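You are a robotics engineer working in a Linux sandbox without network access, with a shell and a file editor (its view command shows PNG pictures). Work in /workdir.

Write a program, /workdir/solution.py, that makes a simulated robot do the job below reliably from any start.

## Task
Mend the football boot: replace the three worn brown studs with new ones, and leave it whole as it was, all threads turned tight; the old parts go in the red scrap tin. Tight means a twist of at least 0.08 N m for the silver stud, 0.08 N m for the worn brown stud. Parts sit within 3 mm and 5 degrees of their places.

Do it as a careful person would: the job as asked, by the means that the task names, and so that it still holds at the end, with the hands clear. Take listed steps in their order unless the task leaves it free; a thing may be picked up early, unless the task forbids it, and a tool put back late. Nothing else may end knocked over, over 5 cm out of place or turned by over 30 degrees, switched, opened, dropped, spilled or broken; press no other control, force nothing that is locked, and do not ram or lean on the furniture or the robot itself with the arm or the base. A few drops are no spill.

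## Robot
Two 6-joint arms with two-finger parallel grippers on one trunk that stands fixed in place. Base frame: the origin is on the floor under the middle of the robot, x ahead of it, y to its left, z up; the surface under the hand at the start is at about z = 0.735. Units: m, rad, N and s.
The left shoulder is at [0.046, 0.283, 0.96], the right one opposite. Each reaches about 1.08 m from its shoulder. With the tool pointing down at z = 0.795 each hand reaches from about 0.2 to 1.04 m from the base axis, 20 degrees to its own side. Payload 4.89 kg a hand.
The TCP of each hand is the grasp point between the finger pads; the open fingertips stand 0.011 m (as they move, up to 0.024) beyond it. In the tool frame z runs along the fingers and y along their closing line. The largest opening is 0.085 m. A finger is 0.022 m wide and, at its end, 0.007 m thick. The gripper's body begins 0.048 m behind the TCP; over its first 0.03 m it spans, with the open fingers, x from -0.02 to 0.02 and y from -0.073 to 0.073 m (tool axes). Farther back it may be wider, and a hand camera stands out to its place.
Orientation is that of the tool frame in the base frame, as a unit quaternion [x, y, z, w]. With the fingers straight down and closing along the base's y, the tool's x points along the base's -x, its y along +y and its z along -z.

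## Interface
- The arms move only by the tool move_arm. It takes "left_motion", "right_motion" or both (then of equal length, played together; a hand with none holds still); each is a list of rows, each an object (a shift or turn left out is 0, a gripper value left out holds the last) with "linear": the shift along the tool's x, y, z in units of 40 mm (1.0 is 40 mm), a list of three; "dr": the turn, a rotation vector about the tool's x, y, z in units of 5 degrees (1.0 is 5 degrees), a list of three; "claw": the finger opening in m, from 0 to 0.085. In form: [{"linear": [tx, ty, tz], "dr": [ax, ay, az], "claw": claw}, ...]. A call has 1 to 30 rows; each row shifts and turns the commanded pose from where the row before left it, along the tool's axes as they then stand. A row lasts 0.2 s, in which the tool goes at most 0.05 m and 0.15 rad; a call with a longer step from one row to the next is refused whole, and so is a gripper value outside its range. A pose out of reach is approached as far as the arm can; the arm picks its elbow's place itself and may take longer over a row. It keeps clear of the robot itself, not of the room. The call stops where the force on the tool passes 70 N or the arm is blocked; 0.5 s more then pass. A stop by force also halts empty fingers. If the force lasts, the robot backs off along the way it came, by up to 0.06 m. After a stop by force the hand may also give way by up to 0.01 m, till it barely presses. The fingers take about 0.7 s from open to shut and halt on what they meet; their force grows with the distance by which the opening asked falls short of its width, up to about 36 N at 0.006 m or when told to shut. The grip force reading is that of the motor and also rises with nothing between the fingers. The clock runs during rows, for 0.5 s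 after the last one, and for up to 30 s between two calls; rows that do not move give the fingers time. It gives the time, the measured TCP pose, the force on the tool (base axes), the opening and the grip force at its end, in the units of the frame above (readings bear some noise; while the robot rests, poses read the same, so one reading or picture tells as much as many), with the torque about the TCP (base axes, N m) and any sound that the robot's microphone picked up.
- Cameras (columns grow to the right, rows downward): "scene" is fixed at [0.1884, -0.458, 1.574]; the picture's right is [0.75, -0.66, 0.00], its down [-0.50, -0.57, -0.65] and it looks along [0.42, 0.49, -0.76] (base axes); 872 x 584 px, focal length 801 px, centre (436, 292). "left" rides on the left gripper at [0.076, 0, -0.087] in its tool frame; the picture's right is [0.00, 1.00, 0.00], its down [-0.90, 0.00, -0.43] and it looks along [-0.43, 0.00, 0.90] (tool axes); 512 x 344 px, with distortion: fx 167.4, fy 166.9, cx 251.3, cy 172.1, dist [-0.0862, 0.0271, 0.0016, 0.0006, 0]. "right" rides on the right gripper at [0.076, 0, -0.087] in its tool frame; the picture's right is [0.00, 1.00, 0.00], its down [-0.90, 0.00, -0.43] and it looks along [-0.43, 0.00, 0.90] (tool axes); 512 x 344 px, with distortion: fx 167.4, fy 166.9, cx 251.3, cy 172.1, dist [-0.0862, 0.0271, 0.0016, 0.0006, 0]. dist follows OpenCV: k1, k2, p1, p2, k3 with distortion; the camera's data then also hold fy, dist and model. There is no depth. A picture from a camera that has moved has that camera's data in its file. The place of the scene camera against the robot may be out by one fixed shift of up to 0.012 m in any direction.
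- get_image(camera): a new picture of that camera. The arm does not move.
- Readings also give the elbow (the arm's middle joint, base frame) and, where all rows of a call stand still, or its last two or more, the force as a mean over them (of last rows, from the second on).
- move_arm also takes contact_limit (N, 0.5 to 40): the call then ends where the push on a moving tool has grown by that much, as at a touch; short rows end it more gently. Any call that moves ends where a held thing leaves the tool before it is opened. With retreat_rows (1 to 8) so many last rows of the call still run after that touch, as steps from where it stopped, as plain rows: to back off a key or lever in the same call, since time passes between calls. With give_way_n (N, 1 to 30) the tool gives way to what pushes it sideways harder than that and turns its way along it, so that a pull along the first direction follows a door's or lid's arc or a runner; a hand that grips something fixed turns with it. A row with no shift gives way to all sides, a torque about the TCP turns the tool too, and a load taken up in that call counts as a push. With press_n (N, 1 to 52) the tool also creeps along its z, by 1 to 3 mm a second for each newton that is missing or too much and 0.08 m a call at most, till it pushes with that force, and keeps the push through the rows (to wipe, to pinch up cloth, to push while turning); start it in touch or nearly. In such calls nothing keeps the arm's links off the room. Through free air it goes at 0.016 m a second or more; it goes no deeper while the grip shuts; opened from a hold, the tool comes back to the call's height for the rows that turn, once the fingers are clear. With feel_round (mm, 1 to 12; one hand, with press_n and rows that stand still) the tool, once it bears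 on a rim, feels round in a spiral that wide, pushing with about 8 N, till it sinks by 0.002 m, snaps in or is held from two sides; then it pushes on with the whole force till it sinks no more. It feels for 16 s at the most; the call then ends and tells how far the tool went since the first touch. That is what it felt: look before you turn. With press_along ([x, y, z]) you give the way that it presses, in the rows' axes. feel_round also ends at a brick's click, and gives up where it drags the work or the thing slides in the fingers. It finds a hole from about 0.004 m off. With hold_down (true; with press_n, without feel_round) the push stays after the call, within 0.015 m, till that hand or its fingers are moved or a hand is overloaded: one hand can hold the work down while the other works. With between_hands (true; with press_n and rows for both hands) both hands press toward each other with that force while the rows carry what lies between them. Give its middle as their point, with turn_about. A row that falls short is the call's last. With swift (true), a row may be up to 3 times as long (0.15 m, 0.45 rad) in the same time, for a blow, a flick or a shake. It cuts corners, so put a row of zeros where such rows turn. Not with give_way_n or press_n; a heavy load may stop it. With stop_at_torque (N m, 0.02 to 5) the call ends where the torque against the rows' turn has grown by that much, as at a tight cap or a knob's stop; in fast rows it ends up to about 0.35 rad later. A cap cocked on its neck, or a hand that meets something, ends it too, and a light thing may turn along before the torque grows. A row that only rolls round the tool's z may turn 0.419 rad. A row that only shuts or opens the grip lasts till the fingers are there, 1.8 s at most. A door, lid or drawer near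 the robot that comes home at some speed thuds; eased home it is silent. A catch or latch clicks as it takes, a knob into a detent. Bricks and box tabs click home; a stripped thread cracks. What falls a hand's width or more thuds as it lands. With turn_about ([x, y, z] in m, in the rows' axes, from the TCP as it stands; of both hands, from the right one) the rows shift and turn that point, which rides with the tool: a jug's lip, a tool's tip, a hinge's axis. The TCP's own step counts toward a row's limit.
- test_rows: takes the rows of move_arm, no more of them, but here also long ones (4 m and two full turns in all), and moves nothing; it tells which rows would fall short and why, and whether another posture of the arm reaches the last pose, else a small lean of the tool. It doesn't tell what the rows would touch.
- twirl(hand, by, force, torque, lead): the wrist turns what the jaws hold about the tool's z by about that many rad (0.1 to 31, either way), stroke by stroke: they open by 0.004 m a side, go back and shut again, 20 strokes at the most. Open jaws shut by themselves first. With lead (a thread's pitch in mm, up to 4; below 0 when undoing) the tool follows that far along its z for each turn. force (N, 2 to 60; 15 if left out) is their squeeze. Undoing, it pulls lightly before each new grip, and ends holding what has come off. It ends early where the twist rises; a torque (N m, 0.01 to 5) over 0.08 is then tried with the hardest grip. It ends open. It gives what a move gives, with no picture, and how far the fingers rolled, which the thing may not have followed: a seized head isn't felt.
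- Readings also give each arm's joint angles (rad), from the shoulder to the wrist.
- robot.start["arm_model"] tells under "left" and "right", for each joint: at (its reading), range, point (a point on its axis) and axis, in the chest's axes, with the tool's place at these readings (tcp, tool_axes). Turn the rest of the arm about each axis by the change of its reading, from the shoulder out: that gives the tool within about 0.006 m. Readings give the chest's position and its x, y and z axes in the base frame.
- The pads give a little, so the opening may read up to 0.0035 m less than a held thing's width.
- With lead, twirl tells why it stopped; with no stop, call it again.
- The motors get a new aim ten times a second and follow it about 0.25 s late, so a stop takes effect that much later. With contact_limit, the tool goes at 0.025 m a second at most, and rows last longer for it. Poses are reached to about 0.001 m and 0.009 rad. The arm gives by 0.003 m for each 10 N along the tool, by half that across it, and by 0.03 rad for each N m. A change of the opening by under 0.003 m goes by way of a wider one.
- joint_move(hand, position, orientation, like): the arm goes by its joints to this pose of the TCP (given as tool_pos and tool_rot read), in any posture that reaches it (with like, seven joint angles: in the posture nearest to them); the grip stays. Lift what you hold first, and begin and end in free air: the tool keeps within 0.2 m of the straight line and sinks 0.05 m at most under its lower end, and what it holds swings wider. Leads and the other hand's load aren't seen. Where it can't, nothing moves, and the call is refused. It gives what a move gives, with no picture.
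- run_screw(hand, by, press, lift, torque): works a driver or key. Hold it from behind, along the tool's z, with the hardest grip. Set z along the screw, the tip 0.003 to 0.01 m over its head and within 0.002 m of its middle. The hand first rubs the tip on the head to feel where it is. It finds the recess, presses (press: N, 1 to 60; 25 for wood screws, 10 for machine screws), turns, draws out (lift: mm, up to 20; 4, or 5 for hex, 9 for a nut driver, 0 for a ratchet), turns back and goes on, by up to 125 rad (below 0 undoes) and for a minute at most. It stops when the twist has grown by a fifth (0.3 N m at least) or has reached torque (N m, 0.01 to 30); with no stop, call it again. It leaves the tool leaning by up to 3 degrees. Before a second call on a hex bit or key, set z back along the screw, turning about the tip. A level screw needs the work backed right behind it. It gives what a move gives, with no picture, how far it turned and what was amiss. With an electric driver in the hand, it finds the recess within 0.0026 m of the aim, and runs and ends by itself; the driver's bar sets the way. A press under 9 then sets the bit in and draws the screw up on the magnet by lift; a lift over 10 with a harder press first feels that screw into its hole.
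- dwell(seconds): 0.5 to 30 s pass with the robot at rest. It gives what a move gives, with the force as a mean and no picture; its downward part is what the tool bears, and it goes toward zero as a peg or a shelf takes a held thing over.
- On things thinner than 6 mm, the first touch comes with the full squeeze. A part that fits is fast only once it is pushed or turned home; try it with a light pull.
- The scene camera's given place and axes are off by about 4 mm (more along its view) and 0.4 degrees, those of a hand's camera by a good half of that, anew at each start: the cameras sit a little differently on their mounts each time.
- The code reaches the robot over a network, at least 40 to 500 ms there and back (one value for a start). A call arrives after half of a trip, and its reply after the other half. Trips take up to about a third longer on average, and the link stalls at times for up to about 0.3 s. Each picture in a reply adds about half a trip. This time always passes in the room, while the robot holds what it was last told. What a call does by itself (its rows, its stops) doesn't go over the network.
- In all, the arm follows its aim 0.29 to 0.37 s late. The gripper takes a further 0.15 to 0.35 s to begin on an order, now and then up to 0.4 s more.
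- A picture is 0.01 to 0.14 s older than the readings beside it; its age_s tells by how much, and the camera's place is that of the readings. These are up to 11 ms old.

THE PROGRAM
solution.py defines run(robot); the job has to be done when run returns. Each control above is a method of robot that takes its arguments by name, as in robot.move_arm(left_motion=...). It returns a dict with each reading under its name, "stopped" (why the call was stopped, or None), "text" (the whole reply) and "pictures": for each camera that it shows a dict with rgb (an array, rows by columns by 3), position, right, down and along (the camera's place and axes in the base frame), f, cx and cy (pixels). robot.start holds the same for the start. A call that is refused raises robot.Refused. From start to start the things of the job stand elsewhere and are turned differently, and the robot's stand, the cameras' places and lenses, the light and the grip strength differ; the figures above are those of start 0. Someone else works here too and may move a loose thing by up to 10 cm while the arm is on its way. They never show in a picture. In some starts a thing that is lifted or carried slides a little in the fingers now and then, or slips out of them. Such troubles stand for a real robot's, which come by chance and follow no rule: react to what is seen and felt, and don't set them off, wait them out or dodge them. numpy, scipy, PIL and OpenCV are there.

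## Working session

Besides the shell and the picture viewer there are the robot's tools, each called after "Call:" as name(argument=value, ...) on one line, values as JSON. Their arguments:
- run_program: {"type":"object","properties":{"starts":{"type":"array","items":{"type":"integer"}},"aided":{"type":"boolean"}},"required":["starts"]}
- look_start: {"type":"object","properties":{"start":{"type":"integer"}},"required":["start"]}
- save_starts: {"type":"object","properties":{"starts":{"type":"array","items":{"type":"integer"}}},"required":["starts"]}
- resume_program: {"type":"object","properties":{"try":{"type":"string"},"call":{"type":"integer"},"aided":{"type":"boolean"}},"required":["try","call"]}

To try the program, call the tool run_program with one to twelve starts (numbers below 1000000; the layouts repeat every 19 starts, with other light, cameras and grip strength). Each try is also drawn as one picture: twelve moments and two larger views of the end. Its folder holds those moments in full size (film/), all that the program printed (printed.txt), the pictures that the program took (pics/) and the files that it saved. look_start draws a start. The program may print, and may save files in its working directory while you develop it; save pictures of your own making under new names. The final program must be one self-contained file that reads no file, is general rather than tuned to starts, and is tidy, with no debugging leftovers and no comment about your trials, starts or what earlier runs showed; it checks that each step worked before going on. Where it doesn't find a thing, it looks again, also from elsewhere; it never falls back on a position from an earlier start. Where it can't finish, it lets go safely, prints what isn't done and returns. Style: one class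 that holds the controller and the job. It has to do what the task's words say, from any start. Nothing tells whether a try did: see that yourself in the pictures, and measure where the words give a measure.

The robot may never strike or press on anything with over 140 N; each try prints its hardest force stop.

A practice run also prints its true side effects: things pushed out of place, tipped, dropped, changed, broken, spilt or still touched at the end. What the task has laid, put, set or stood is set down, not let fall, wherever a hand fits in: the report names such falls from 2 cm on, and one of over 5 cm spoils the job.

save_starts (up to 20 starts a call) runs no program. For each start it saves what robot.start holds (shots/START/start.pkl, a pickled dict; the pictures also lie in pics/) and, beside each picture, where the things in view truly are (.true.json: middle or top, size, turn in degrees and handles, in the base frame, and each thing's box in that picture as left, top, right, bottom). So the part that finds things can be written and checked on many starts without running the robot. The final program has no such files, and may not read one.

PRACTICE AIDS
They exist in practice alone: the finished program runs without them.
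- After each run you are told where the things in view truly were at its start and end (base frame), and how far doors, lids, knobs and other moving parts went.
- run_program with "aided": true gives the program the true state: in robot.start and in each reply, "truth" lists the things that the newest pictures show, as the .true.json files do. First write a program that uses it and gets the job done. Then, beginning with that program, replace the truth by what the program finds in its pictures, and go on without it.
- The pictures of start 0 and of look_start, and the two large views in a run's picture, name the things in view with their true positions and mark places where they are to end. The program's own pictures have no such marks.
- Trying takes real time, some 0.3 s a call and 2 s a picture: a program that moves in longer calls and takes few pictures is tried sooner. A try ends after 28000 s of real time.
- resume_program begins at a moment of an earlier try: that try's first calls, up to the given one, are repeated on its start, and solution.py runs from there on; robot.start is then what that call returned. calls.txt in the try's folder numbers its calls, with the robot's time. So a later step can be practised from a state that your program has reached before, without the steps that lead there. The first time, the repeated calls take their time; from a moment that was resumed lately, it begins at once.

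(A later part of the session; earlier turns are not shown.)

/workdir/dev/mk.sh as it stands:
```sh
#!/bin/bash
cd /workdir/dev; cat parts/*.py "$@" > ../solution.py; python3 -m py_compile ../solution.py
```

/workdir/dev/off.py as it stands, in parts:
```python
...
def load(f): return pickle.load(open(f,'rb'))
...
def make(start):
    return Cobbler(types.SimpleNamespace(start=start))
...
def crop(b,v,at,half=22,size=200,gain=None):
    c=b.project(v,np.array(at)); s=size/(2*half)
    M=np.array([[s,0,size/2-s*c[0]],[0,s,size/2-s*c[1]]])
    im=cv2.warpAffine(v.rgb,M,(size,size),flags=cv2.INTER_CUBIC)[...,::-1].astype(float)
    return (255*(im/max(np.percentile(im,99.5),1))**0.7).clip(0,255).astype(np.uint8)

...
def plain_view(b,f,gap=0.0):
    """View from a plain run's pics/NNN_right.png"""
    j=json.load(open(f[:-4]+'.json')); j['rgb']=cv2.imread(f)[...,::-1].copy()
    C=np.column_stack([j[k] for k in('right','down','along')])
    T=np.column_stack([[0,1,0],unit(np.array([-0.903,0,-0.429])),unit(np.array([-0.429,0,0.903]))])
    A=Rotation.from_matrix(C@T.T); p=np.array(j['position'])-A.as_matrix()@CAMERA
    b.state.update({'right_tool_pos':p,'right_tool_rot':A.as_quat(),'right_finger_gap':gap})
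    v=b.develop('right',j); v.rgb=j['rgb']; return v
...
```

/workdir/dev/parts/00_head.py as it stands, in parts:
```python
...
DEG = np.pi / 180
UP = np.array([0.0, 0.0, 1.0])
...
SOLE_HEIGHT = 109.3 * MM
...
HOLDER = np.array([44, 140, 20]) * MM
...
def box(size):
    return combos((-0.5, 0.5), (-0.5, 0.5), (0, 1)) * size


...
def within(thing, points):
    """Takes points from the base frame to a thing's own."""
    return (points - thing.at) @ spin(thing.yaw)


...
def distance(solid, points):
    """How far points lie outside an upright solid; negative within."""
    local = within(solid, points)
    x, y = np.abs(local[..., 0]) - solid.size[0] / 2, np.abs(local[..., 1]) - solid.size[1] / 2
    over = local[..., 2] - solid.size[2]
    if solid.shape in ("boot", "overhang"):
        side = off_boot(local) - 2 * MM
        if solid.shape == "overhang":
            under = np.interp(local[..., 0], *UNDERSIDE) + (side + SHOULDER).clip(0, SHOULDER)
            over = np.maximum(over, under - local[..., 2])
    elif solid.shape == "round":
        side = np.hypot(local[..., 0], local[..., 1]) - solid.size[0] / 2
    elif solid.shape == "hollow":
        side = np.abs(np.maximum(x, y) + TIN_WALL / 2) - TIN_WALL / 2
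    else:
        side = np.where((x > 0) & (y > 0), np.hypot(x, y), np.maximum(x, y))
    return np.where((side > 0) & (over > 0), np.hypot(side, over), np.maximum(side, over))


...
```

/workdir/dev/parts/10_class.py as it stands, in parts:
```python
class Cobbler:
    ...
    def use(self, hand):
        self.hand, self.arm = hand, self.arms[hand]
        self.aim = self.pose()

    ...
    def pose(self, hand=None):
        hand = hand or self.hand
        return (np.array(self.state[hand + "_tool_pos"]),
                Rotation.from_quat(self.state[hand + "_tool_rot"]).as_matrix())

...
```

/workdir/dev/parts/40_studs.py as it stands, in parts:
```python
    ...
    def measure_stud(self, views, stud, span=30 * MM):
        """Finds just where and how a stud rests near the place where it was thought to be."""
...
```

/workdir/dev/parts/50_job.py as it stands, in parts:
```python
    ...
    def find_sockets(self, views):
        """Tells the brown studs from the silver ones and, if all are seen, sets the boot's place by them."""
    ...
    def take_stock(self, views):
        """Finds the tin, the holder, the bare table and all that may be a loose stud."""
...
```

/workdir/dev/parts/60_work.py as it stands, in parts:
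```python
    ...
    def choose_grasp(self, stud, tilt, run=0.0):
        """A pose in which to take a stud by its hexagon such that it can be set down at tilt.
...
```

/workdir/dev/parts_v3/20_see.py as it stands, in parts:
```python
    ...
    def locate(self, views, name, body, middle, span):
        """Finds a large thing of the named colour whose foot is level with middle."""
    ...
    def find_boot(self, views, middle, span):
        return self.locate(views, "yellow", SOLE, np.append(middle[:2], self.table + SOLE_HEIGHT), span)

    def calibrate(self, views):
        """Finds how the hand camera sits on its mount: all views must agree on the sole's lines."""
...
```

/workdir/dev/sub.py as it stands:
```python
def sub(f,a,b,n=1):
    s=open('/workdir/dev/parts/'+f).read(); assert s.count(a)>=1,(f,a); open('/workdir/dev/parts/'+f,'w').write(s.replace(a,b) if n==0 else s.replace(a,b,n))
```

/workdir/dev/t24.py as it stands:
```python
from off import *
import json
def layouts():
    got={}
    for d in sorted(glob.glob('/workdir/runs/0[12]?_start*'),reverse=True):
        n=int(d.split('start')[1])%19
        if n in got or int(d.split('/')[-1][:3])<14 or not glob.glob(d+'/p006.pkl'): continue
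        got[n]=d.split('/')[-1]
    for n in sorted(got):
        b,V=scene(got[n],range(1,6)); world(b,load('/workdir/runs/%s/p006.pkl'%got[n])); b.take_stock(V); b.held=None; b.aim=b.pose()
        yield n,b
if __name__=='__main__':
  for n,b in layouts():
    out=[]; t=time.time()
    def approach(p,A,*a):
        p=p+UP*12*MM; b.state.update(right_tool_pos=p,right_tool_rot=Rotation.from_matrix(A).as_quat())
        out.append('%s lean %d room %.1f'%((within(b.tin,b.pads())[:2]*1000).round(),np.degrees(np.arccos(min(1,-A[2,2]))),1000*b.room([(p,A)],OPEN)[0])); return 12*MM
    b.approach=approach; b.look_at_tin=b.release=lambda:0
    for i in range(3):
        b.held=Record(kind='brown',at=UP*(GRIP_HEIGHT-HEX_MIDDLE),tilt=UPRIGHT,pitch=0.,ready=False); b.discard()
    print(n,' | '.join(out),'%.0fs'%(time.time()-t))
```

```bash
cd /workdir/dev; cp -r parts parts_v4; python3 - <<'E'
from sub import sub
sub('00_head.py','''    x, y = np.abs(local[..., 0]) - solid.size[0] / 2, np.abs(local[..., 1]) - solid.size[1] / 2
    over = local[..., 2] - solid.size[2]
''','''    x, y, over = np.moveaxis(np.abs(local - UP * solid.size / 2) - solid.size / 2, -1, 0)
''')
E
cat t34.py; cat t35.py; cat t25.py | head -60
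```

```text
from t24 import *
n,b=next(layouts()); b.loose=[]; b.tin=None
for u in (0,30,60,90):
    row=[]
    for v in (-45,-30,-15,0,15,30,45):
        p=placed(b.boot,(u*MM,v*MM,0)); p[2]=b.table+8*MM
        st=Record(at=p,kind='brown',tilt=LEVEL,yaw=1.,face=b.faces()[0]); g=b.choose_grasp(st,LEVEL,0.09)
        row.append('%3d/%.0f'%(g.pitch/DEG,1000*b.room([(g.at,g.axes)],OPEN,b.solids(None,'overhang'))[0]) if g else '  -  ')
    print(u,row)
from t24 import *
n,b=next(layouts()); b.loose=[]; print(b.arm.limit)
S=b.solids(None,'overhang')
for u,v in ((30,-30),(60,-30)):
  p=placed(b.boot,(u*MM,v*MM,0)); p[2]=b.table+8*MM
  for yaw,pitch in ((0,55),(-30,55),(30,55),(180,-45),(150,-45)):
    A=tool_axes(yaw*DEG,pitch*DEG); q=p-A@np.array([-4*MM*np.sign(pitch),0,FINGERTIP-3*MM]); cloud=np.vstack(gripper_parts(OPEN)); P=q+cloud@A.T; po=b.posture(q,A)
    d=[distance(s,P) for s in S]; k=np.argmin([x.min() for x in d])
    print(u,v,yaw,pitch,b.feasible(q,A),'roll %.2f'%po.roll,'solid',k,'%.1f'%(d[k].min()*1000),cloud[d[k].argmin()]*1000,'clutter %.1f'%(1000*b.clearance(P,[]).min()),'table %.1f'%(1000*(P[cloud[:,2]<-0.01,2].min()-b.table)),'joints',(po.joints[:,2]-b.table)*1000,'room %.1f'%(1000*b.room([(q,A)],OPEN,S)[0]))
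from t24 import *
rng=np.random.default_rng(0); R=[]
for n,b in layouts():
    if n==13:
        st=Record(at=np.array([0.669,0.0924,0.7431]),kind='silver',tilt=LEVEL,yaw=66*DEG,face=b.faces()[0]); b.loose=[st]
        g=b.choose_grasp(st,LEVEL); print('108:',g and (round(g.pitch/DEG),round(g.facing/DEG),b.room([(g.at,g.axes)],OPEN,st)))
    if n%3: continue
    k=0
    while k<14:
        p=placed(b.boot,(rng.uniform(-0.17,0.17),rng.uniform(-0.09,0.09),0)); p[2]=b.table+8*MM
        b.loose=[]; off=off_boot(within(b.boot,p))
        if not 0<off<0.04 or b.clearance(p[None],b.solids()[1:])[0]<9*MM: continue
        k+=1; st=Record(at=p,kind='silver',tilt=LEVEL,yaw=rng.uniform(0,6.28),face=b.faces()[0]); b.loose=[st]; t=time.time()
        g=b.choose_grasp(st,UPRIGHT); h=g or b.choose_grasp(st,LEVEL)
        R.append((off*1000,bool(g),bool(h),time.time()-t,n,(within(b.boot,p)[:2]*1000).round().tolist()))
for lo in range(0,40,8):
    S=[r for r in R if lo<=r[0]<lo+8]; print(lo,len(S),'direct',sum(r[1] for r in S),'any',sum(r[2] for r in S),'t %.1f'%max([r[3] for r in S]+[0]),[r[4:] for r in S if not r[2] and lo>=16])
```

```bash
cd /workdir/dev; time python3 t34.py; time python3 t35.py; ./mk.sh; tail -5 ../solution.py
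```

```text
0 [' 40/0', '  -  ', '  -  ', '  -  ', '  -  ', '  -  ', '  -  ']
30 [' 59/2', ' 55/7', '  -  ', '  -  ', '  -  ', '  -  ', ' 29/6']
60 ['-50/12', ' 55/13', ' 59/7', ' 59/3', ' 59/4', '  -  ', ' 29/7']
90 ['-29/9', '-35/9', '-40/8', '-45/7', ' 55/15', ' 59/11', ' 59/3']
2.99433
30 -30 0 55 True roll -2.78 solid 0 8.5 [ 13.33 -35.17 -19.48] clutter 100.0 table 22.0 joints [161.9   85.18  85.18] room 8.5
30 -30 -30 55 True roll -2.10 solid 0 -13.3 [ 14.   -46.5  -24.81] clutter 100.0 table 22.0 joints [161.9  120.38 120.38] room -13.3
30 -30 30 55 False roll 3.01 solid 0 8.2 [ 20.    25.25 -39.81] clutter 100.0 table 22.0 joints [161.9  80.7  80.7] room 8.2
30 -30 180 -45 True roll 0.40 solid 0 1.2 [-13.33  35.17 -19.48] clutter 100.0 table 24.6 joints [196.51 131.42 131.42] room 1.2
30 -30 150 -45 True roll 1.06 solid 0 -20.1 [-14.    46.5  -24.81] clutter 100.0 table 24.6 joints [196.51 161.81 161.81] room -20.1
60 -30 0 55 True roll -2.83 solid 0 12.8 [ 14.   -46.5  -24.81] clutter 100.0 table 22.0 joints [161.9   83.97  83.97] room 1.2
60 -30 -30 55 True roll -2.17 solid 0 -13.6 [ 16.   -47.83 -29.81] clutter 100.0 table 22.0 joints [161.9  115.98 115.98] room -13.6
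60 -30 30 55 True roll 2.96 solid 0 18.3 [ 20.    13.5  -39.81] clutter 100.0 table 22.0 joints [161.9   81.34  81.34] room 11.3
60 -30 180 -45 True roll 0.35 solid 0 4.5 [-14.    46.5  -24.81] clutter 100.0 table 24.6 joints [196.51 130.13 130.13] room 4.5
60 -30 150 -45 True roll 1.00 solid 0 -20.0 [-16.    47.83 -29.81] clutter 100.0 table 24.6 joints [196.51 158.34 158.34] room -20.0
            print(f"Not done: only {self.scrapped} of the {WORN} worn studs were set down in the tin.")


def run(robot):
    Cobbler(robot).mend()
real	1m34.804s
user	2m48.066s
sys	0m1.519s

real	0m14.470s
user	0m13.315s
sys	0m1.536s
```

Call:
run_program(starts=[200,201,202,203,204,205,206,207,208,209,210,211], aided=false)

```text
start 200: the program ran to its end; ended at 1079 s after 585 calls; force stops 0; side effects: none; picture: runs/024_start200/film.png
truly, at the start (base frame, m): silver stud middle [0.67, 0.109, 0.746], turned -147.0 degrees; silver stud middle [0.599, 0.048, 0.853], turned -90.0 degrees; silver stud middle [0.549, -0.074, 0.853], turned -90.0 degrees; silver stud middle [0.69, 0.159, 0.746], turned 13.0 degrees; silver stud middle [0.516, 0.098, 0.746], turned -79.0 degrees; silver stud middle [0.606, -0.13, 0.853], turned -90.0 degrees; worn brown stud middle [0.557, 0.048, 0.849], turned -90.0 degrees; worn brown stud middle [0.607, -0.074, 0.849], turned -90.0 degrees; worn brown stud middle [0.556, -0.13, 0.849], turned -90.0 degrees; scrap tin top [0.578, -0.263, 0.739], turned -90.0 degrees; red lace middle [0.569, 0.312, 0.745]; stud holder middle [0.578, 0.142, 0.745], turned -90.0 degrees; red lace tip middle [0.565, 0.322, 0.738], turned -91.0 degrees; red scrap tin middle [0.578, -0.263, 0.749], turned -90.0 degrees
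truly, at the end (base frame, m): silver stud middle [0.556, -0.13, 0.853], turned -132.0 degrees; silver stud middle [0.599, 0.048, 0.853], turned -90.0 degrees; silver stud middle [0.549, -0.074, 0.853], turned -90.0 degrees; silver stud middle [0.607, -0.074, 0.853], turned -11.0 degrees; silver stud middle [0.557, 0.048, 0.853], turned 4.0 degrees; silver stud middle [0.606, -0.13, 0.853], turned -90.0 degrees; worn brown stud middle [0.585, -0.265, 0.747], turned 45.0 degrees; worn brown stud middle [0.554, -0.262, 0.747], turned 0.0 degrees; worn brown stud middle [0.608, -0.266, 0.747], turned 0.0 degrees; scrap tin top [0.578, -0.263, 0.739], turned -90.0 degrees; red scrap tin middle [0.578, -0.263, 0.749], turned -90.0 degrees; leaflet middle [0.851, -0.094, 0.868], turned -98.0 degrees; stud holder middle [0.578, 0.142, 0.745], turned -90.0 degrees

start 201: the program ran to its end; ended at 1154 s after 582 calls; force stops 0; side effects: none; picture: runs/024_start201/film.png
truly, at the start (base frame, m): silver stud middle [0.686, -0.05, 0.746], turned 18.0 degrees; silver stud middle [0.599, 0.048, 0.853], turned -90.0 degrees; silver stud middle [0.549, -0.074, 0.853], turned -90.0 degrees; silver stud middle [0.484, 0.126, 0.746], turned 23.0 degrees; silver stud middle [0.458, -0.053, 0.746], turned -85.0 degrees; silver stud middle [0.606, -0.13, 0.853], turned -90.0 degrees; worn brown stud middle [0.557, 0.048, 0.849], turned -90.0 degrees; worn brown stud middle [0.607, -0.074, 0.849], turned -90.0 degrees; worn brown stud middle [0.556, -0.13, 0.849], turned -90.0 degrees; scrap tin top [0.578, -0.263, 0.739], turned -90.0 degrees; stud holder middle [0.578, 0.142, 0.745], turned -90.0 degrees; red scrap tin middle [0.578, -0.263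, 0.749], turned -90.0 degrees; red lace middle [0.569, 0.312, 0.745]; red lace tip middle [0.565, 0.322, 0.738], turned -91.0 degrees; leaflet middle [0.844, -0.099, 0.868], turned -98.0 degrees; lacing chart middle [0.888, 0.452, 0.87], turned -90.0 degrees
truly, at the end (base frame, m): silver stud middle [0.607, -0.074, 0.853], turned 172.0 degrees; silver stud middle [0.599, 0.048, 0.853], turned -90.0 degrees; silver stud middle [0.549, -0.074, 0.853], turned -90.0 degrees; silver stud middle [0.556, -0.13, 0.853], turned -13.0 degrees; silver stud middle [0.557, 0.048, 0.853], turned 121.0 degrees; silver stud middle [0.606, -0.13, 0.853], turned -90.0 degrees; worn brown stud middle [0.583, -0.263, 0.747], turned 45.0 degrees; worn brown stud middle [0.554, -0.261, 0.747], turned 0.0 degrees; worn brown stud middle [0.606, -0.265, 0.747], turned 0.0 degrees; scrap tin top [0.578, -0.263, 0.739], turned -90.0 degrees; red scrap tin middle [0.578, -0.263, 0.749], turned -90.0 degrees; leaflet middle [0.844, -0.099, 0.868], turned -98.0 degrees; stud holder middle [0.578, 0.142, 0.745], turned -90.0 degrees

start 202: the program ran to its end; ended at 1924 s after 896 calls; force stops 0; side effects: none; picture: runs/024_start202/film.png
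truly, at the start (base frame, m): silver stud middle [0.721, -0.085, 0.746], turned 131.0 degrees; silver stud middle [0.849, 0.048, 0.853], turned -90.0 degrees; silver stud middle [0.799, -0.074, 0.853], turned -90.0 degrees; silver stud middle [0.908, -0.066, 0.746], turned 132.0 degrees; silver stud middle [0.758, 0.164, 0.746], turned 85.0 degrees; silver stud middle [0.856, -0.13, 0.853], turned -90.0 degrees; worn brown stud middle [0.807, 0.048, 0.849], turned -90.0 degrees; worn brown stud middle [0.857, -0.074, 0.849], turned -90.0 degrees; worn brown stud middle [0.806, -0.13, 0.849], turned -90.0 degrees; scrap tin top [0.845, -0.209, 0.739], turned 71.0 degrees
truly, at the end (base frame, m): silver stud middle [0.807, 0.048, 0.853], turned -67.0 degrees; silver stud middle [0.849, 0.048, 0.853], turned -90.0 degrees; silver stud middle [0.799, -0.074, 0.853], turned -90.0 degrees; silver stud middle [0.857, -0.074, 0.853], turned -76.0 degrees; silver stud middle [0.758, 0.164, 0.746], turned 85.0 degrees; silver stud middle [0.856, -0.13, 0.853], turned -90.0 degrees; worn brown stud middle [0.859, -0.217, 0.746], turned 51.0 degrees; worn brown stud middle [0.828, -0.221, 0.747], turned 75.0 degrees; worn brown stud middle [0.828, -0.2, 0.746], turned 14.0 degrees; scrap tin top [0.845, -0.209, 0.739], turned 71.0 degrees; stud holder middle [0.758, 0.124, 0.745], turned -53.0 degrees; red scrap tin middle [0.845, -0.209, 0.749], turned 71.0 degrees; leaflet middle [1.097, -0.12, 0.868], turned -94.0 degrees; red lace middle [0.82, 0.312, 0.745]
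Looking again, since there is no room to take a silver stud.
Looking again, since a brown stud is not where it was seen.
Looking again, since there is no room to take a silver stud.
Looking again, since a brown stud is not where it was seen.
Looking again, since a brown stud is not where it was seen.
Looking again, since there is no room to take a silver stud.
Looking again, since a brown stud is not where it was seen.
Looking again, since there is no room to take a silver stud.
Looking again, since there is no room to take a silver stud.
Looking again, since a silver stud is not where it was seen.
Looking again, since there is no room to take a silver stud.
Looking again, since a silver stud is not where it was seen.
Not done: only 5 of the 6 sockets are known to hold a tight silver stud.

start 203: the program ran to its end; ended at 1466 s after 724 calls; force stops 0; side effects: none; picture: runs/024_start203/film.png
truly, at the start (base frame, m): silver stud middle [0.64, 0.219, 0.746], turned -112.0 degrees; silver stud middle [0.749, 0.048, 0.853], turned -90.0 degrees; silver stud middle [0.699, -0.074, 0.853], turned -90.0 degrees; silver stud middle [0.67, 0.094, 0.743], turned 156.0 degrees; silver stud middle [0.839, -0.14, 0.746], turned -7.0 degrees; silver stud middle [0.756, -0.13, 0.853], turned -90.0 degrees; worn brown stud middle [0.707, 0.048, 0.849], turned -90.0 degrees; worn brown stud middle [0.757, -0.074, 0.849], turned -90.0 degrees; worn brown stud middle [0.706, -0.13, 0.849], turned -90.0 degrees; scrap tin top [0.619, -0.124, 0.739], turned 134.0 degrees; stud holder middle [0.728, 0.142, 0.745], turned -90.0 degrees; red lace middle [0.72, 0.312, 0.745]; red lace tip middle [0.715, 0.322, 0.738], turned -91.0 degrees; red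 scrap tin middle [0.619, -0.124, 0.749], turned 134.0 degrees
truly, at the end (base frame, m): silver stud middle [0.706, -0.13, 0.853], turned -76.0 degrees; silver stud middle [0.749, 0.048, 0.853], turned -90.0 degrees; silver stud middle [0.699, -0.074, 0.853], turned -90.0 degrees; silver stud middle [0.707, 0.048, 0.853], turned -65.0 degrees; silver stud middle [0.757, -0.074, 0.853], turned -13.0 degrees; silver stud middle [0.756, -0.13, 0.853], turned -90.0 degrees; worn brown stud middle [0.614, -0.131, 0.747], turned 90.0 degrees; worn brown stud middle [0.636, -0.11, 0.747], turned 30.0 degrees; worn brown stud middle [0.596, -0.146, 0.747], turned 45.0 degrees; scrap tin top [0.619, -0.124, 0.739], turned 133.0 degrees; red scrap tin middle [0.619, -0.124, 0.749], turned 133.0 degrees; leaflet middle [1.024, -0.131, 0.868], turned -89.0 degrees; stud holder middle [0.728, 0.142, 0.745], turned -90.0 degrees
Looking again, since the stud slipped out of the fingers.

start 204: the program ran to its end; ended at 1317 s after 640 calls; force stops 0; side effects: none; picture: runs/024_start204/film.png
truly, at the start (base frame, m): silver stud middle [0.642, -0.117, 0.746], turned 126.0 degrees; silver stud middle [0.749, 0.048, 0.853], turned -90.0 degrees; silver stud middle [0.699, -0.074, 0.853], turned -90.0 degrees; silver stud middle [0.794, 0.095, 0.746], turned 28.0 degrees; silver stud middle [0.611, -0.062, 0.746], turned 31.0 degrees; silver stud middle [0.756, -0.13, 0.853], turned -90.0 degrees; worn brown stud middle [0.707, 0.048, 0.849], turned -90.0 degrees; worn brown stud middle [0.757, -0.074, 0.849], turned -90.0 degrees; worn brown stud middle [0.706, -0.13, 0.849], turned -90.0 degrees; scrap tin top [0.726, -0.216, 0.739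], turned 52.0 degrees; stud holder middle [0.728, 0.142, 0.745], turned -90.0 degrees; red lace middle [0.719, 0.313, 0.745]; red scrap tin middle [0.726, -0.216, 0.749], turned 52.0 degrees; red lace tip middle [0.715, 0.322, 0.738], turned -91.0 degrees
truly, at the end (base frame, m): silver stud middle [0.707, 0.048, 0.853], turned -64.0 degrees; silver stud middle [0.749, 0.048, 0.853], turned -90.0 degrees; silver stud middle [0.699, -0.074, 0.853], turned -90.0 degrees; silver stud middle [0.706, -0.13, 0.853], turned 90.0 degrees; silver stud middle [0.757, -0.074, 0.853], turned 167.0 degrees; silver stud middle [0.756, -0.13, 0.853], turned -90.0 degrees; worn brown stud middle [0.744, -0.226, 0.746], turned 20.0 degrees; worn brown stud middle [0.703, -0.223, 0.746], turned 72.0 degrees; worn brown stud middle [0.723, -0.207, 0.746], turned 47.0 degrees; scrap tin top [0.727, -0.216, 0.739], turned 52.0 degrees; red scrap tin middle [0.727, -0.216, 0.749], turned 52.0 degrees; leaflet middle [0.968, -0.085, 0.868], turned -86.0 degrees; stud holder middle [0.728, 0.142, 0.745], turned -90.0 degrees

start 205: the program ran to its end; ended at 1477 s after 732 calls; force stops 0; side effects: none; picture: runs/024_start205/film.png
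truly, at the start (base frame, m): silver stud middle [0.585, -0.181, 0.746], turned 123.0 degrees; silver stud middle [0.699, -0.052, 0.853], turned -90.0 degrees; silver stud middle [0.649, -0.174, 0.853], turned -90.0 degrees; silver stud middle [0.775, 0.123, 0.746], turned 158.0 degrees; silver stud middle [0.757, -0.016, 0.746], turned -94.0 degrees; silver stud middle [0.706, -0.23, 0.853], turned -90.0 degrees; worn brown stud middle [0.657, -0.052, 0.849], turned -90.0 degrees; worn brown stud middle [0.707, -0.174, 0.849], turned -90.0 degrees; worn brown stud middle [0.656, -0.23, 0.849], turned -90.0 degrees; scrap tin top [0.68, -0.291, 0.739], turned -142.0 degrees; stud holder middle [0.678, 0.042, 0.745], turned -90.0 degrees; red lace middle [0.67, 0.212, 0.745]; red lace tip middle [0.665, 0.222, 0.738], turned -91.0 degrees; red scrap tin middle [0.68, -0.291, 0.749], turned -142.0 degrees
truly, at the end (base frame, m): silver stud middle [0.657, -0.052, 0.853], turned 51.0 degrees; silver stud middle [0.699, -0.052, 0.853], turned -90.0 degrees; silver stud middle [0.649, -0.174, 0.853], turned -90.0 degrees; silver stud middle [0.656, -0.23, 0.853], turned -86.0 degrees; silver stud middle [0.707, -0.174, 0.853], turned -139.0 degrees; silver stud middle [0.706, -0.23, 0.853], turned -90.0 degrees; worn brown stud middle [0.698, -0.312, 0.746], turned 59.0 degrees; worn brown stud middle [0.664, -0.298, 0.746], turned 56.0 degrees; worn brown stud middle [0.687, -0.298, 0.746], turned 76.0 degrees; scrap tin top [0.679, -0.291, 0.739], turned -142.0 degrees; red scrap tin middle [0.679, -0.291, 0.749], turned -142.0 degrees; leaflet middle [0.922, -0.113, 0.868], turned -86.0 degrees; stud holder middle [0.678, 0.042, 0.745], turned -90.0 degrees

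start 206: the program ran to its end; ended at 1366 s after 730 calls; force stops 0; side effects: none; picture: runs/024_start206/film.png
truly, at the start (base frame, m): silver stud middle [0.614, -0.003, 0.746], turned -155.0 degrees; silver stud middle [0.599, -0.152, 0.853], turned -90.0 degrees; silver stud middle [0.549, -0.274, 0.853], turned -90.0 degrees; silver stud middle [0.673, -0.005, 0.746], turned 129.0 degrees; silver stud middle [0.597, -0.097, 0.746], turned -4.0 degrees; silver stud middle [0.606, -0.33, 0.853], turned -90.0 degrees; worn brown stud middle [0.557, -0.152, 0.849], turned -90.0 degrees; worn brown stud middle [0.607, -0.274, 0.849], turned -90.0 degrees; worn brown stud middle [0.556, -0.33, 0.849], turned -90.0 degrees; scrap tin top [0.482, -0.322, 0.739], turned -156.0 degrees; red lace middle [0.57, 0.112, 0.745]; red lace tip middle [0.565, 0.122, 0.738], turned -91.0 degrees; stud holder middle [0.578, -0.058, 0.745], turned -90.0 degrees; red scrap tin middle [0.482, -0.322, 0.749], turned -156.0 degrees; lacing chart middle [0.888, 0.252, 0.87], turned -90.0 degrees
truly, at the end (base frame, m): silver stud middle [0.557, -0.152, 0.853], turned -90.0 degrees; silver stud middle [0.599, -0.152, 0.853], turned -90.0 degrees; silver stud middle [0.549, -0.274, 0.853], turned -90.0 degrees; silver stud middle [0.556, -0.33, 0.853], turned -95.0 degrees; silver stud middle [0.607, -0.274, 0.853], turned 31.0 degrees; silver stud middle [0.606, -0.33, 0.853], turned -90.0 degrees; worn brown stud middle [0.475, -0.332, 0.746], turned 40.0 degrees; worn brown stud middle [0.488, -0.304, 0.746], turned 43.0 degrees; worn brown stud middle [0.503, -0.334, 0.747], turned 30.0 degrees; scrap tin top [0.482, -0.322, 0.739], turned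 -156.0 degrees; red scrap tin middle [0.482, -0.322, 0.749], turned -156.0 degrees; leaflet middle [0.823, -0.268, 0.868], turned -77.0 degrees; stud holder middle [0.578, -0.058, 0.745], turned -90.0 degrees

start 207: the program ran to its end; ended at 1713 s after 877 calls; force stops 0; side effects: none; picture: runs/024_start207/film.png
truly, at the start (base frame, m): silver stud middle [0.742, 0.099, 0.746], turned -134.0 degrees; silver stud middle [0.799, 0.048, 0.853], turned -90.0 degrees; silver stud middle [0.749, -0.074, 0.853], turned -90.0 degrees; silver stud middle [0.883, -0.028, 0.746], turned -107.0 degrees; silver stud middle [0.654, 0.035, 0.746], turned -47.0 degrees; silver stud middle [0.806, -0.13, 0.853], turned -90.0 degrees; worn brown stud middle [0.757, 0.048, 0.849], turned -90.0 degrees; worn brown stud middle [0.807, -0.074, 0.849], turned -90.0 degrees; worn brown stud middle [0.756, -0.13, 0.849], turned -90.0 degrees; scrap tin top [0.775, -0.207, 0.739], turned 125.0 degrees; red lace middle [0.77, 0.312, 0.745]; red lace tip middle [0.765, 0.322, 0.738], turned -91.0 degrees; stud holder middle [0.778, 0.142, 0.745], turned -90.0 degrees
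truly, at the end (base frame, m): silver stud middle [0.756, -0.13, 0.853], turned 163.0 degrees; silver stud middle [0.799, 0.048, 0.853], turned -90.0 degrees; silver stud middle [0.749, -0.074, 0.853], turned -90.0 degrees; silver stud middle [0.757, 0.048, 0.853], turned 55.0 degrees; silver stud middle [0.807, -0.074, 0.853], turned -14.0 degrees; silver stud middle [0.806, -0.13, 0.853], turned -90.0 degrees; worn brown stud middle [0.758, -0.214, 0.746], turned 39.0 degrees; worn brown stud middle [0.804, -0.205, 0.747], turned 119.0 degrees; worn brown stud middle [0.773, -0.235, 0.747], turned 120.0 degrees; scrap tin top [0.775, -0.207, 0.739], turned 125.0 degrees; red scrap tin middle [0.775, -0.207, 0.749], turned 125.0 degrees; leaflet middle [1.039, -0.081, 0.868], turned -81.0 degrees; stud holder middle [0.778, 0.142, 0.745], turned -90.0 degrees
Looking again, since the fingers did not close on a stud.
Looking again, since a brown stud is not where it was seen.
Looking again, since a brown stud is not where it was seen.
Looking again, since a brown stud is not where it was seen.
Looking again, since a brown stud is not where it was seen.
Looking again, since a silver stud is not where it was seen.

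start 208: the program ran to its end; ended at 1282 s after 649 calls; force stops 0; side effects: none; picture: runs/024_start208/film.png
truly, at the start (base frame, m): silver stud middle [0.73, -0.044, 0.746], turned -44.0 degrees; silver stud middle [0.649, -0.002, 0.853], turned -90.0 degrees; silver stud middle [0.599, -0.124, 0.853], turned -90.0 degrees; silver stud middle [0.749, -0.132, 0.746], turned -89.0 degrees; silver stud middle [0.618, 0.146, 0.746], turned -131.0 degrees; silver stud middle [0.656, -0.18, 0.853], turned -90.0 degrees; worn brown stud middle [0.607, -0.002, 0.849], turned -90.0 degrees; worn brown stud middle [0.657, -0.124, 0.849], turned -90.0 degrees; worn brown stud middle [0.606, -0.18, 0.849], turned -90.0 degrees; scrap tin top [0.651, -0.254, 0.739], turned 95.0 degrees; red scrap tin middle [0.651, -0.254, 0.749], turned 95.0 degrees; leaflet middle [0.893, -0.275, 0.868], turned -88.0 degrees; red lace middle [0.62, 0.263, 0.745]; stud holder middle [0.628, 0.092, 0.745], turned -90.0 degrees; red lace tip middle [0.615, 0.272, 0.738], turned -91.0 degrees
truly, at the end (base frame, m): silver stud middle [0.607, -0.002, 0.853], turned 116.0 degrees; silver stud middle [0.649, -0.002, 0.853], turned -90.0 degrees; silver stud middle [0.599, -0.124, 0.853], turned -90.0 degrees; silver stud middle [0.657, -0.124, 0.853], turned -135.0 degrees; silver stud middle [0.606, -0.18, 0.853], turned -79.0 degrees; silver stud middle [0.656, -0.18, 0.853], turned -90.0 degrees; worn brown stud middle [0.642, -0.244, 0.747], turned 46.0 degrees; worn brown stud middle [0.673, -0.263, 0.746], turned 105.0 degrees; worn brown stud middle [0.645, -0.274, 0.746], turned 94.0 degrees; scrap tin top [0.651, -0.254, 0.739], turned 95.0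 degrees; red scrap tin middle [0.651, -0.254, 0.749], turned 95.0 degrees; leaflet middle [0.893, -0.275, 0.868], turned -88.0 degrees; stud holder middle [0.628, 0.092, 0.745], turned -90.0 degrees
Looking again, since the stud slipped out of the fingers.

start 209: the program ran to its end; ended at 1334 s after 699 calls; force stops 0; side effects: none; picture: runs/024_start209/film.png
truly, at the start (base frame, m): silver stud middle [0.519, 0.054, 0.746], turned -129.0 degrees; silver stud middle [0.599, 0.048, 0.853], turned -90.0 degrees; silver stud middle [0.549, -0.074, 0.853], turned -90.0 degrees; silver stud middle [0.599, 0.106, 0.746], turned -164.0 degrees; silver stud middle [0.669, -0.163, 0.746], turned -68.0 degrees; silver stud middle [0.606, -0.13, 0.853], turned -90.0 degrees; worn brown stud middle [0.557, 0.048, 0.849], turned -90.0 degrees; worn brown stud middle [0.607, -0.074, 0.849], turned -90.0 degrees; worn brown stud middle [0.556, -0.13, 0.849], turned -90.0 degrees; scrap tin top [0.578, -0.263, 0.739], turned -90.0 degrees; stud holder middle [0.578, 0.142, 0.745], turned -90.0 degrees; red scrap tin middle [0.578, -0.263, 0.749], turned -90.0 degrees; red lace middle [0.57, 0.312, 0.745]; red lace tip middle [0.565, 0.322, 0.738], turned -91.0 degrees; leaflet middle [0.841, -0.08, 0.868], turned -100.0 degrees
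truly, at the end (base frame, m): silver stud middle [0.607, -0.074, 0.853], turned 171.0 degrees; silver stud middle [0.599, 0.048, 0.853], turned -90.0 degrees; silver stud middle [0.549, -0.074, 0.853], turned -90.0 degrees; silver stud middle [0.556, -0.13, 0.853], turned -133.0 degrees; silver stud middle [0.557, 0.048, 0.853], turned -59.0 degrees; silver stud middle [0.606, -0.13, 0.853], turned -90.0 degrees; worn brown stud middle [0.583, -0.262, 0.747], turned 45.0 degrees; worn brown stud middle [0.552, -0.26, 0.747], turned 0.0 degrees; worn brown stud middle [0.607, -0.264, 0.747], turned 0.0 degrees; scrap tin top [0.578, -0.263, 0.739], turned -90.0 degrees; red scrap tin middle [0.578, -0.263, 0.749], turned -90.0 degrees; leaflet middle [0.841, -0.08, 0.868], turned -100.0 degrees; stud holder middle [0.578, 0.143, 0.745], turned -90.0 degrees

start 210: the program ran to its end; ended at 1455 s after 671 calls; force stops 0; side effects: none; picture: runs/024_start210/film.png
truly, at the start (base frame, m): silver stud middle [0.489, 0.016, 0.746], turned -49.0 degrees; silver stud middle [0.649, -0.002, 0.853], turned -90.0 degrees; silver stud middle [0.599, -0.124, 0.853], turned -90.0 degrees; silver stud middle [0.656, 0.046, 0.746], turned -144.0 degrees; silver stud middle [0.55, 0.139, 0.746], turned -13.0 degrees; silver stud middle [0.656, -0.18, 0.853], turned -90.0 degrees; worn brown stud middle [0.607, -0.002, 0.849], turned -90.0 degrees; worn brown stud middle [0.657, -0.124, 0.849], turned -90.0 degrees; worn brown stud middle [0.606, -0.18, 0.849], turned -90.0 degrees; scrap tin top [0.526, -0.136, 0.739], turned -37.0 degrees; stud holder middle [0.628, 0.092, 0.745], turned -90.0 degrees; red lace middle [0.62, 0.263,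 0.745]; red lace tip middle [0.615, 0.272, 0.738], turned -91.0 degrees; red scrap tin middle [0.526, -0.136, 0.749], turned -37.0 degrees
truly, at the end (base frame, m): silver stud middle [0.657, -0.124, 0.853], turned -76.0 degrees; silver stud middle [0.649, -0.002, 0.853], turned -90.0 degrees; silver stud middle [0.599, -0.124, 0.853], turned -90.0 degrees; silver stud middle [0.607, -0.002, 0.853], turned -124.0 degrees; silver stud middle [0.606, -0.18, 0.853], turned 41.0 degrees; silver stud middle [0.656, -0.18, 0.853], turned -90.0 degrees; worn brown stud middle [0.521, -0.144, 0.746], turned -69.0 degrees; worn brown stud middle [0.508, -0.164, 0.747], turned 60.0 degrees; worn brown stud middle [0.526, -0.114, 0.747], turned 150.0 degrees; scrap tin top [0.526, -0.14, 0.739], turned -37.0 degrees; red scrap tin middle [0.526, -0.14, 0.749], turned -37.0 degrees; leaflet middle [0.914, -0.149, 0.868], turned -88.0 degrees; stud holder middle [0.628, 0.092, 0.745], turned -90.0 degrees

start 211: the program ran to its end; ended at 1463 s after 817 calls; force stops 0; side effects: none; picture: runs/024_start211/film.png
truly, at the start (base frame, m): silver stud middle [0.488, 0.035, 0.746], turned -146.0 degrees; silver stud middle [0.599, 0.048, 0.853], turned -90.0 degrees; silver stud middle [0.549, -0.074, 0.853], turned -90.0 degrees; silver stud middle [0.688, -0.02, 0.746], turned 45.0 degrees; silver stud middle [0.692, -0.091, 0.746], turned -18.0 degrees; silver stud middle [0.606, -0.13, 0.853], turned -90.0 degrees; worn brown stud middle [0.557, 0.048, 0.849], turned -90.0 degrees; worn brown stud middle [0.607, -0.074, 0.849], turned -90.0 degrees; worn brown stud middle [0.556, -0.13, 0.849], turned -90.0 degrees; scrap tin top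 [0.568, -0.22, 0.739], turned -14.0 degrees; red scrap tin middle [0.568, -0.22, 0.749], turned -14.0 degrees; stud holder middle [0.578, 0.142, 0.745], turned -90.0 degrees; red lace middle [0.569, 0.312, 0.745]; red lace tip middle [0.565, 0.322, 0.738], turned -91.0 degrees
truly, at the end (base frame, m): silver stud middle [0.556, -0.13, 0.853], turned 167.0 degrees; silver stud middle [0.599, 0.048, 0.853], turned -90.0 degrees; silver stud middle [0.549, -0.074, 0.853], turned -90.0 degrees; silver stud middle [0.607, -0.074, 0.853], turned 36.0 degrees; silver stud middle [0.557, 0.048, 0.853], turned -57.0 degrees; silver stud middle [0.606, -0.13, 0.853], turned -90.0 degrees; worn brown stud middle [0.565, -0.231, 0.747], turned 60.0 degrees; worn brown stud middle [0.571, -0.208, 0.747], turned 75.0 degrees; worn brown stud middle [0.562, -0.248, 0.747], turned 76.0 degrees; scrap tin top [0.568, -0.22, 0.739], turned -14.0 degrees; red scrap tin middle [0.568, -0.22, 0.749], turned -14.0 degrees; leaflet middle [0.856, -0.098, 0.868], turned -88.0 degrees; stud holder middle [0.578, 0.142, 0.745], turned -90.0 degrees
Looking again, since the fingers did not close on a stud.
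Looking again, since a silver stud is not where it was seen.
Looking again, since a brown stud is not where it was seen.
```

View /workdir/runs/024_start202/film.png

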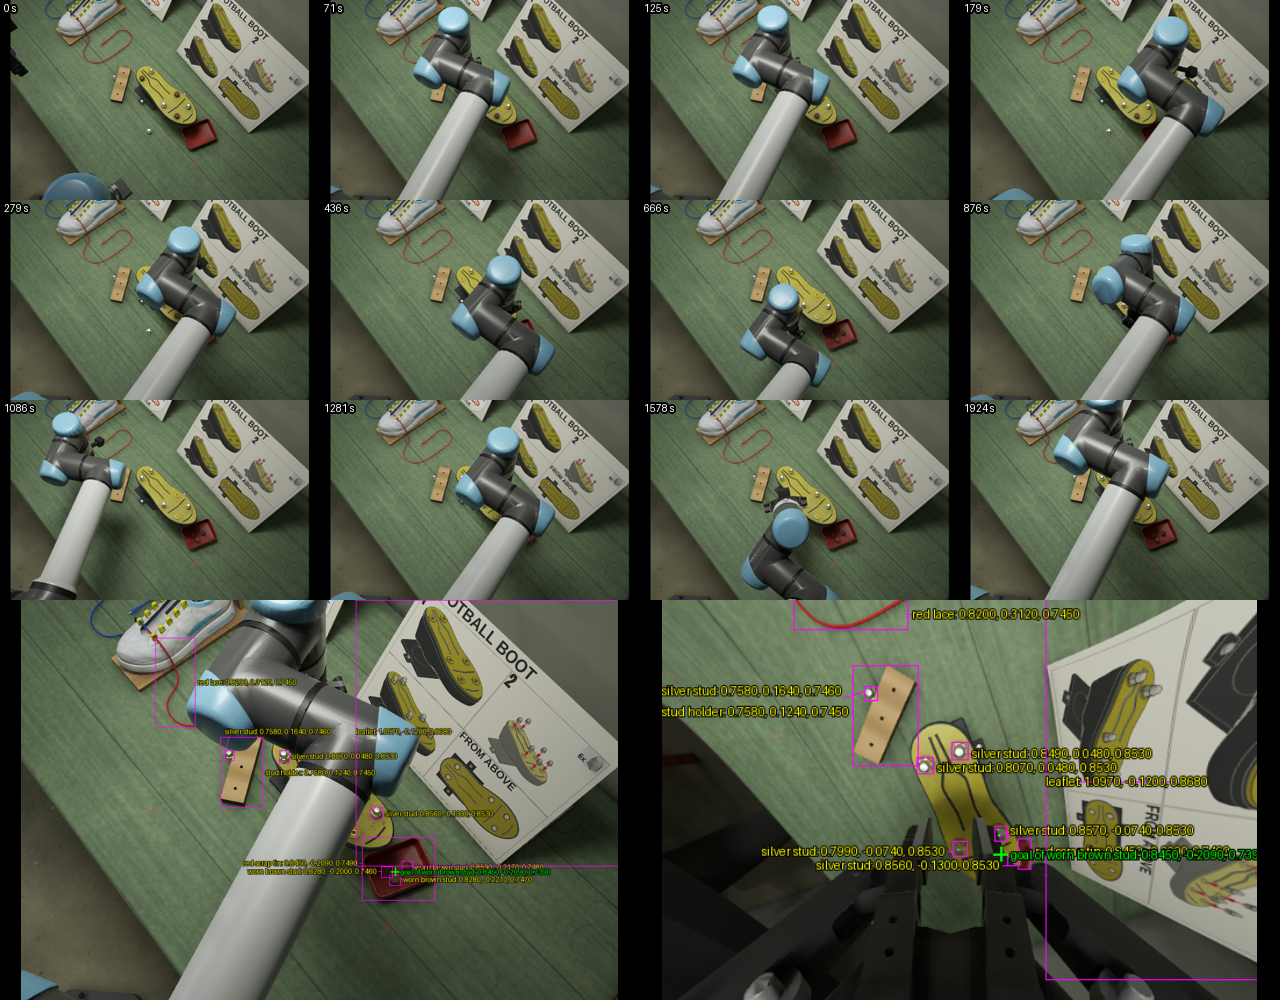

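```bash
cd /workdir; cp solution.py dev/bank_024.py; ls runs/024_start202; ls runs/024_start202/pics | wc -l; ls runs/024_start202/pics | tail -5; cat dev/t24.py; sed -n 1,12p runs/024_start202/calls.txt | cut -c1-250
```

```text
calls.txt
film
film.png
pics
printed.txt
solution.py
334
954_right.png
956_right.json
956_right.png
958_right.json
958_right.png
from off import *
import json
def layouts():
    got={}
    for d in sorted(glob.glob('/workdir/runs/0[12]?_start*'),reverse=True):
        n=int(d.split('start')[1])%19
        if n in got or int(d.split('/')[-1][:3])<14 or not glob.glob(d+'/p006.pkl'): continue
        got[n]=d.split('/')[-1]
    for n in sorted(got):
        b,V=scene(got[n],range(1,6)); world(b,load('/workdir/runs/%s/p006.pkl'%got[n])); b.take_stock(V); b.held=None; b.aim=b.pose()
        yield n,b
if __name__=='__main__':
  for n,b in layouts():
    out=[]; t=time.time()
    def approach(p,A,*a):
        p=p+UP*12*MM; b.state.update(right_tool_pos=p,right_tool_rot=Rotation.from_matrix(A).as_quat())
        out.append('%s lean %d room %.1f'%((within(b.tin,b.pads())[:2]*1000).round(),np.degrees(np.arccos(min(1,-A[2,2]))),1000*b.room([(p,A)],OPEN)[0])); return 12*MM
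    b.approach=approach; b.look_at_tin=b.release=lambda:0
    for i in range(3):
        b.held=Record(kind='brown',at=UP*(GRIP_HEIGHT-HEX_MIDDLE),tilt=UPRIGHT,pitch=0.,ready=False); b.discard()
    print(n,' | '.join(out),'%.0fs'%(time.time()-t))
1 4.8 s move_arm
2 7.8 s move_arm
3 8.0 s get_image
4 10.2 s move_arm
5 14.7 s move_arm
6 16.0 s move_arm
7 20.7 s move_arm
8 20.9 s get_image
9 24.3 s move_arm
10 24.5 s get_image
11 27.7 s move_arm
12 27.9 s get_image
```

```bash
cd /workdir/dev; ls ../runs/024_start202/pics | grep png | tr '\n' ' ' | cut -c1-1500; echo; cat >> off.py <<'E'

def plain_scene(run):
    d='/workdir/runs/'+run+'/pics/'
    N=sorted(int(f.split('/')[-1].split('_')[0]) for f in glob.glob(d+'*_right.png'))
    N=[n for n in N if n]
    b=make(load('/workdir/runs/018_start81/start.pkl')); b.use('right')
    get=lambda n,gap=0.0: plain_view(b,d+'%03d_right.png'%n,gap)
    V=[get(n) for n in N[:5]]
    b.boot=b.find_boot(V[:1],V[0].origin,0.3); b.calibrate(V); b.boot=b.find_boot(V,b.boot.at,0.2); assert b.find_sockets(V); b.take_stock(V); b.aim=b.pose()
    return b,V,N,get
E
cat > t36.py <<'E'
from off import *
b,V,N,get=plain_scene('024_start202')
print(b.boot.at,b.holder and (b.holder.at*1000,b.holder.yaw/DEG,b.holder.match),[(s.kind,s.at*1000,round(s.score,2)) for s in b.loose])
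st=min(b.loose,key=lambda s:np.linalg.norm(s.at[:2]-(0.758,0.164)))
for n in N:
    j=json.load(open('/workdir/runs/024_start202/pics/%03d_right.json'%n))
    if np.linalg.norm(np.array(j['position'])-st.at)<0.2: print(n,np.array(j['position'])*1000)
E
python3 t36.py
```

```text
000_left.png 000_right.png 000_scene.png 004_right.png 011_right.png 013_right.png 016_right.png 018_right.png 098_right.png 100_right.png 116_right.png 118_right.png 194_right.png 196_right.png 209_right.png 211_right.png 281_right.png 283_right.png 306_right.png 308_right.png 387_right.png 391_right.png 393_right.png 479_right.png 483_right.png 485_right.png 489_right.png 491_right.png 493_right.png 495_right.png 498_right.png 500_right.png 504_right.png 508_right.png 510_right.png 512_right.png 514_right.png 517_right.png 522_right.png 524_right.png 529_right.png 531_right.png 533_right.png 535_right.png 538_right.png 540_right.png 544_right.png 548_right.png 550_right.png 552_right.png 554_right.png 556_right.png 558_right.png 563_right.png 567_right.png 569_right.png 571_right.png 573_right.png 576_right.png 580_right.png 582_right.png 588_right.png 590_right.png 592_right.png 594_right.png 596_right.png 598_right.png 602_right.png 606_right.png 608_right.png 610_right.png 612_right.png 616_right.png 620_right.png 622_right.png 627_right.png 629_right.png 631_right.png 633_right.png 637_right.png 639_right.png 643_right.png 732_right.png 734_right.png 736_right.png 738_right.png 741_right.png 743_right.png 745_right.png 747_right.png 749_right.png 751_right.png 753_right.png 755_right.png 759_right.png 763_right.png 767_right.png 772_right.png 774_right.png 777_right.png 779_right.png 783_right.png 787_right.png 791_right.png 796_right.png 798_right.png 800_right.png 802

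[ 0.83 -0.05  0.84] (array([758.19, 126.01, 735.  ]), np.float64(306.65040297919705), np.float64(0.7010293252483009)) [('silver', array([721.57, -84.99, 748.  ]), np.float64(0.49)), ('silver', array([757.57, 165.51, 748.  ]), np.float64(0.45)), ('brown', array([ 768.07, -266.49,  748.  ]), np.float64(0.14)), ('silver', array([909.07, -66.99, 748.  ]), np.float64(0.42))]
479 [722.  185.1 817.8]
483 [727.7 135.6 818.4]
485 [781.9 158.3 846.5]
517 [723.9 184.4 818.7]
522 [782.  155.4 846.6]
524 [769.5 231.6 877.1]
576 [723.6 185.1 818.6]
580 [784.8 157.6 846.5]
582 [770.  233.3 878.3]
616 [724.3 184.4 818.6]
620 [783.4 158.8 848.2]
622 [770.2 234.8 879.5]
822 [664.9  28.6 832.7]
```

```bash
cd /workdir/dev; cat > t37.py <<'E'
from off import *
b,V,N,get=plain_scene('024_start202')
st=min(b.loose,key=lambda s:np.linalg.norm(s.at[:2]-(0.758,0.164)))
rows=[]
for ns in ((479,483,485),(517,522,524),(576,580,582)):
    W=[get(n) for n in ns]; f=b.measure_stud(W,st); print(f.at*1000,f.tilt/DEG,f.yaw/DEG,f.match,'in holder',within(b.holder,f.at)*1000)
    s=Record(at=f.at,tilt=f.tilt,yaw=f.yaw,kind='silver',face=st.face); b.loose=[s]
    print([b.choose_grasp(s,t,r) is not None for t,r in((0,0),(s.tilt,0),(s.tilt,0.09))])
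    rows.append(np.hstack([crop(b,v,f.at,45,300) for v in W]))
    h=b.locate(W,'wood',box(HOLDER),b.holder.at,0.12); print('close holder',h.at*1000,h.yaw/DEG,h.match)
for ns in ((489,491,493,495),(529,531,533,535),(588,590,592,594)):
    W=[get(n) for n in ns]; h=b.locate(W,'wood',box(HOLDER),b.boot.at-UP*SOLE_HEIGHT,0.35); print('survey holder',h.at*1000,h.yaw/DEG,h.match)
cv2.imwrite('m.png',np.vstack(rows))
E
python3 t37.py
```

```text
[758.17 162.51 744.2 ] 0.0 52.5 0.79615474 in holder [-29.3   21.77   9.2 ]
[False, False, False]
close holder [757.57 123.51 735.  ] 128.04265534484 0.7205670849399698
[738.97 135.51 743.58] 41.0 307.5 0.06307754 in holder [-19.1   -9.75   8.58]
[False, False, False]
close holder [757.44 122.51 735.  ] 307.22414420893887 0.9051262841699992
[758.77 162.51 744.2 ] 0.0 52.5 0.8071431 in holder [-28.94  22.25   9.2 ]
[False, False, False]
close holder [757.57 122.76 735.  ] 308.04265534484 0.9285288601432177
survey holder [758.32 125.88 735.  ] 306.65040297919705 0.6372745482373273
survey holder [758.44 125.88 735.  ] 126.65040297919705 0.6430550633136304
survey holder [758.44 125.88 735.  ] 306.65040297919705 0.6397293422634303
```

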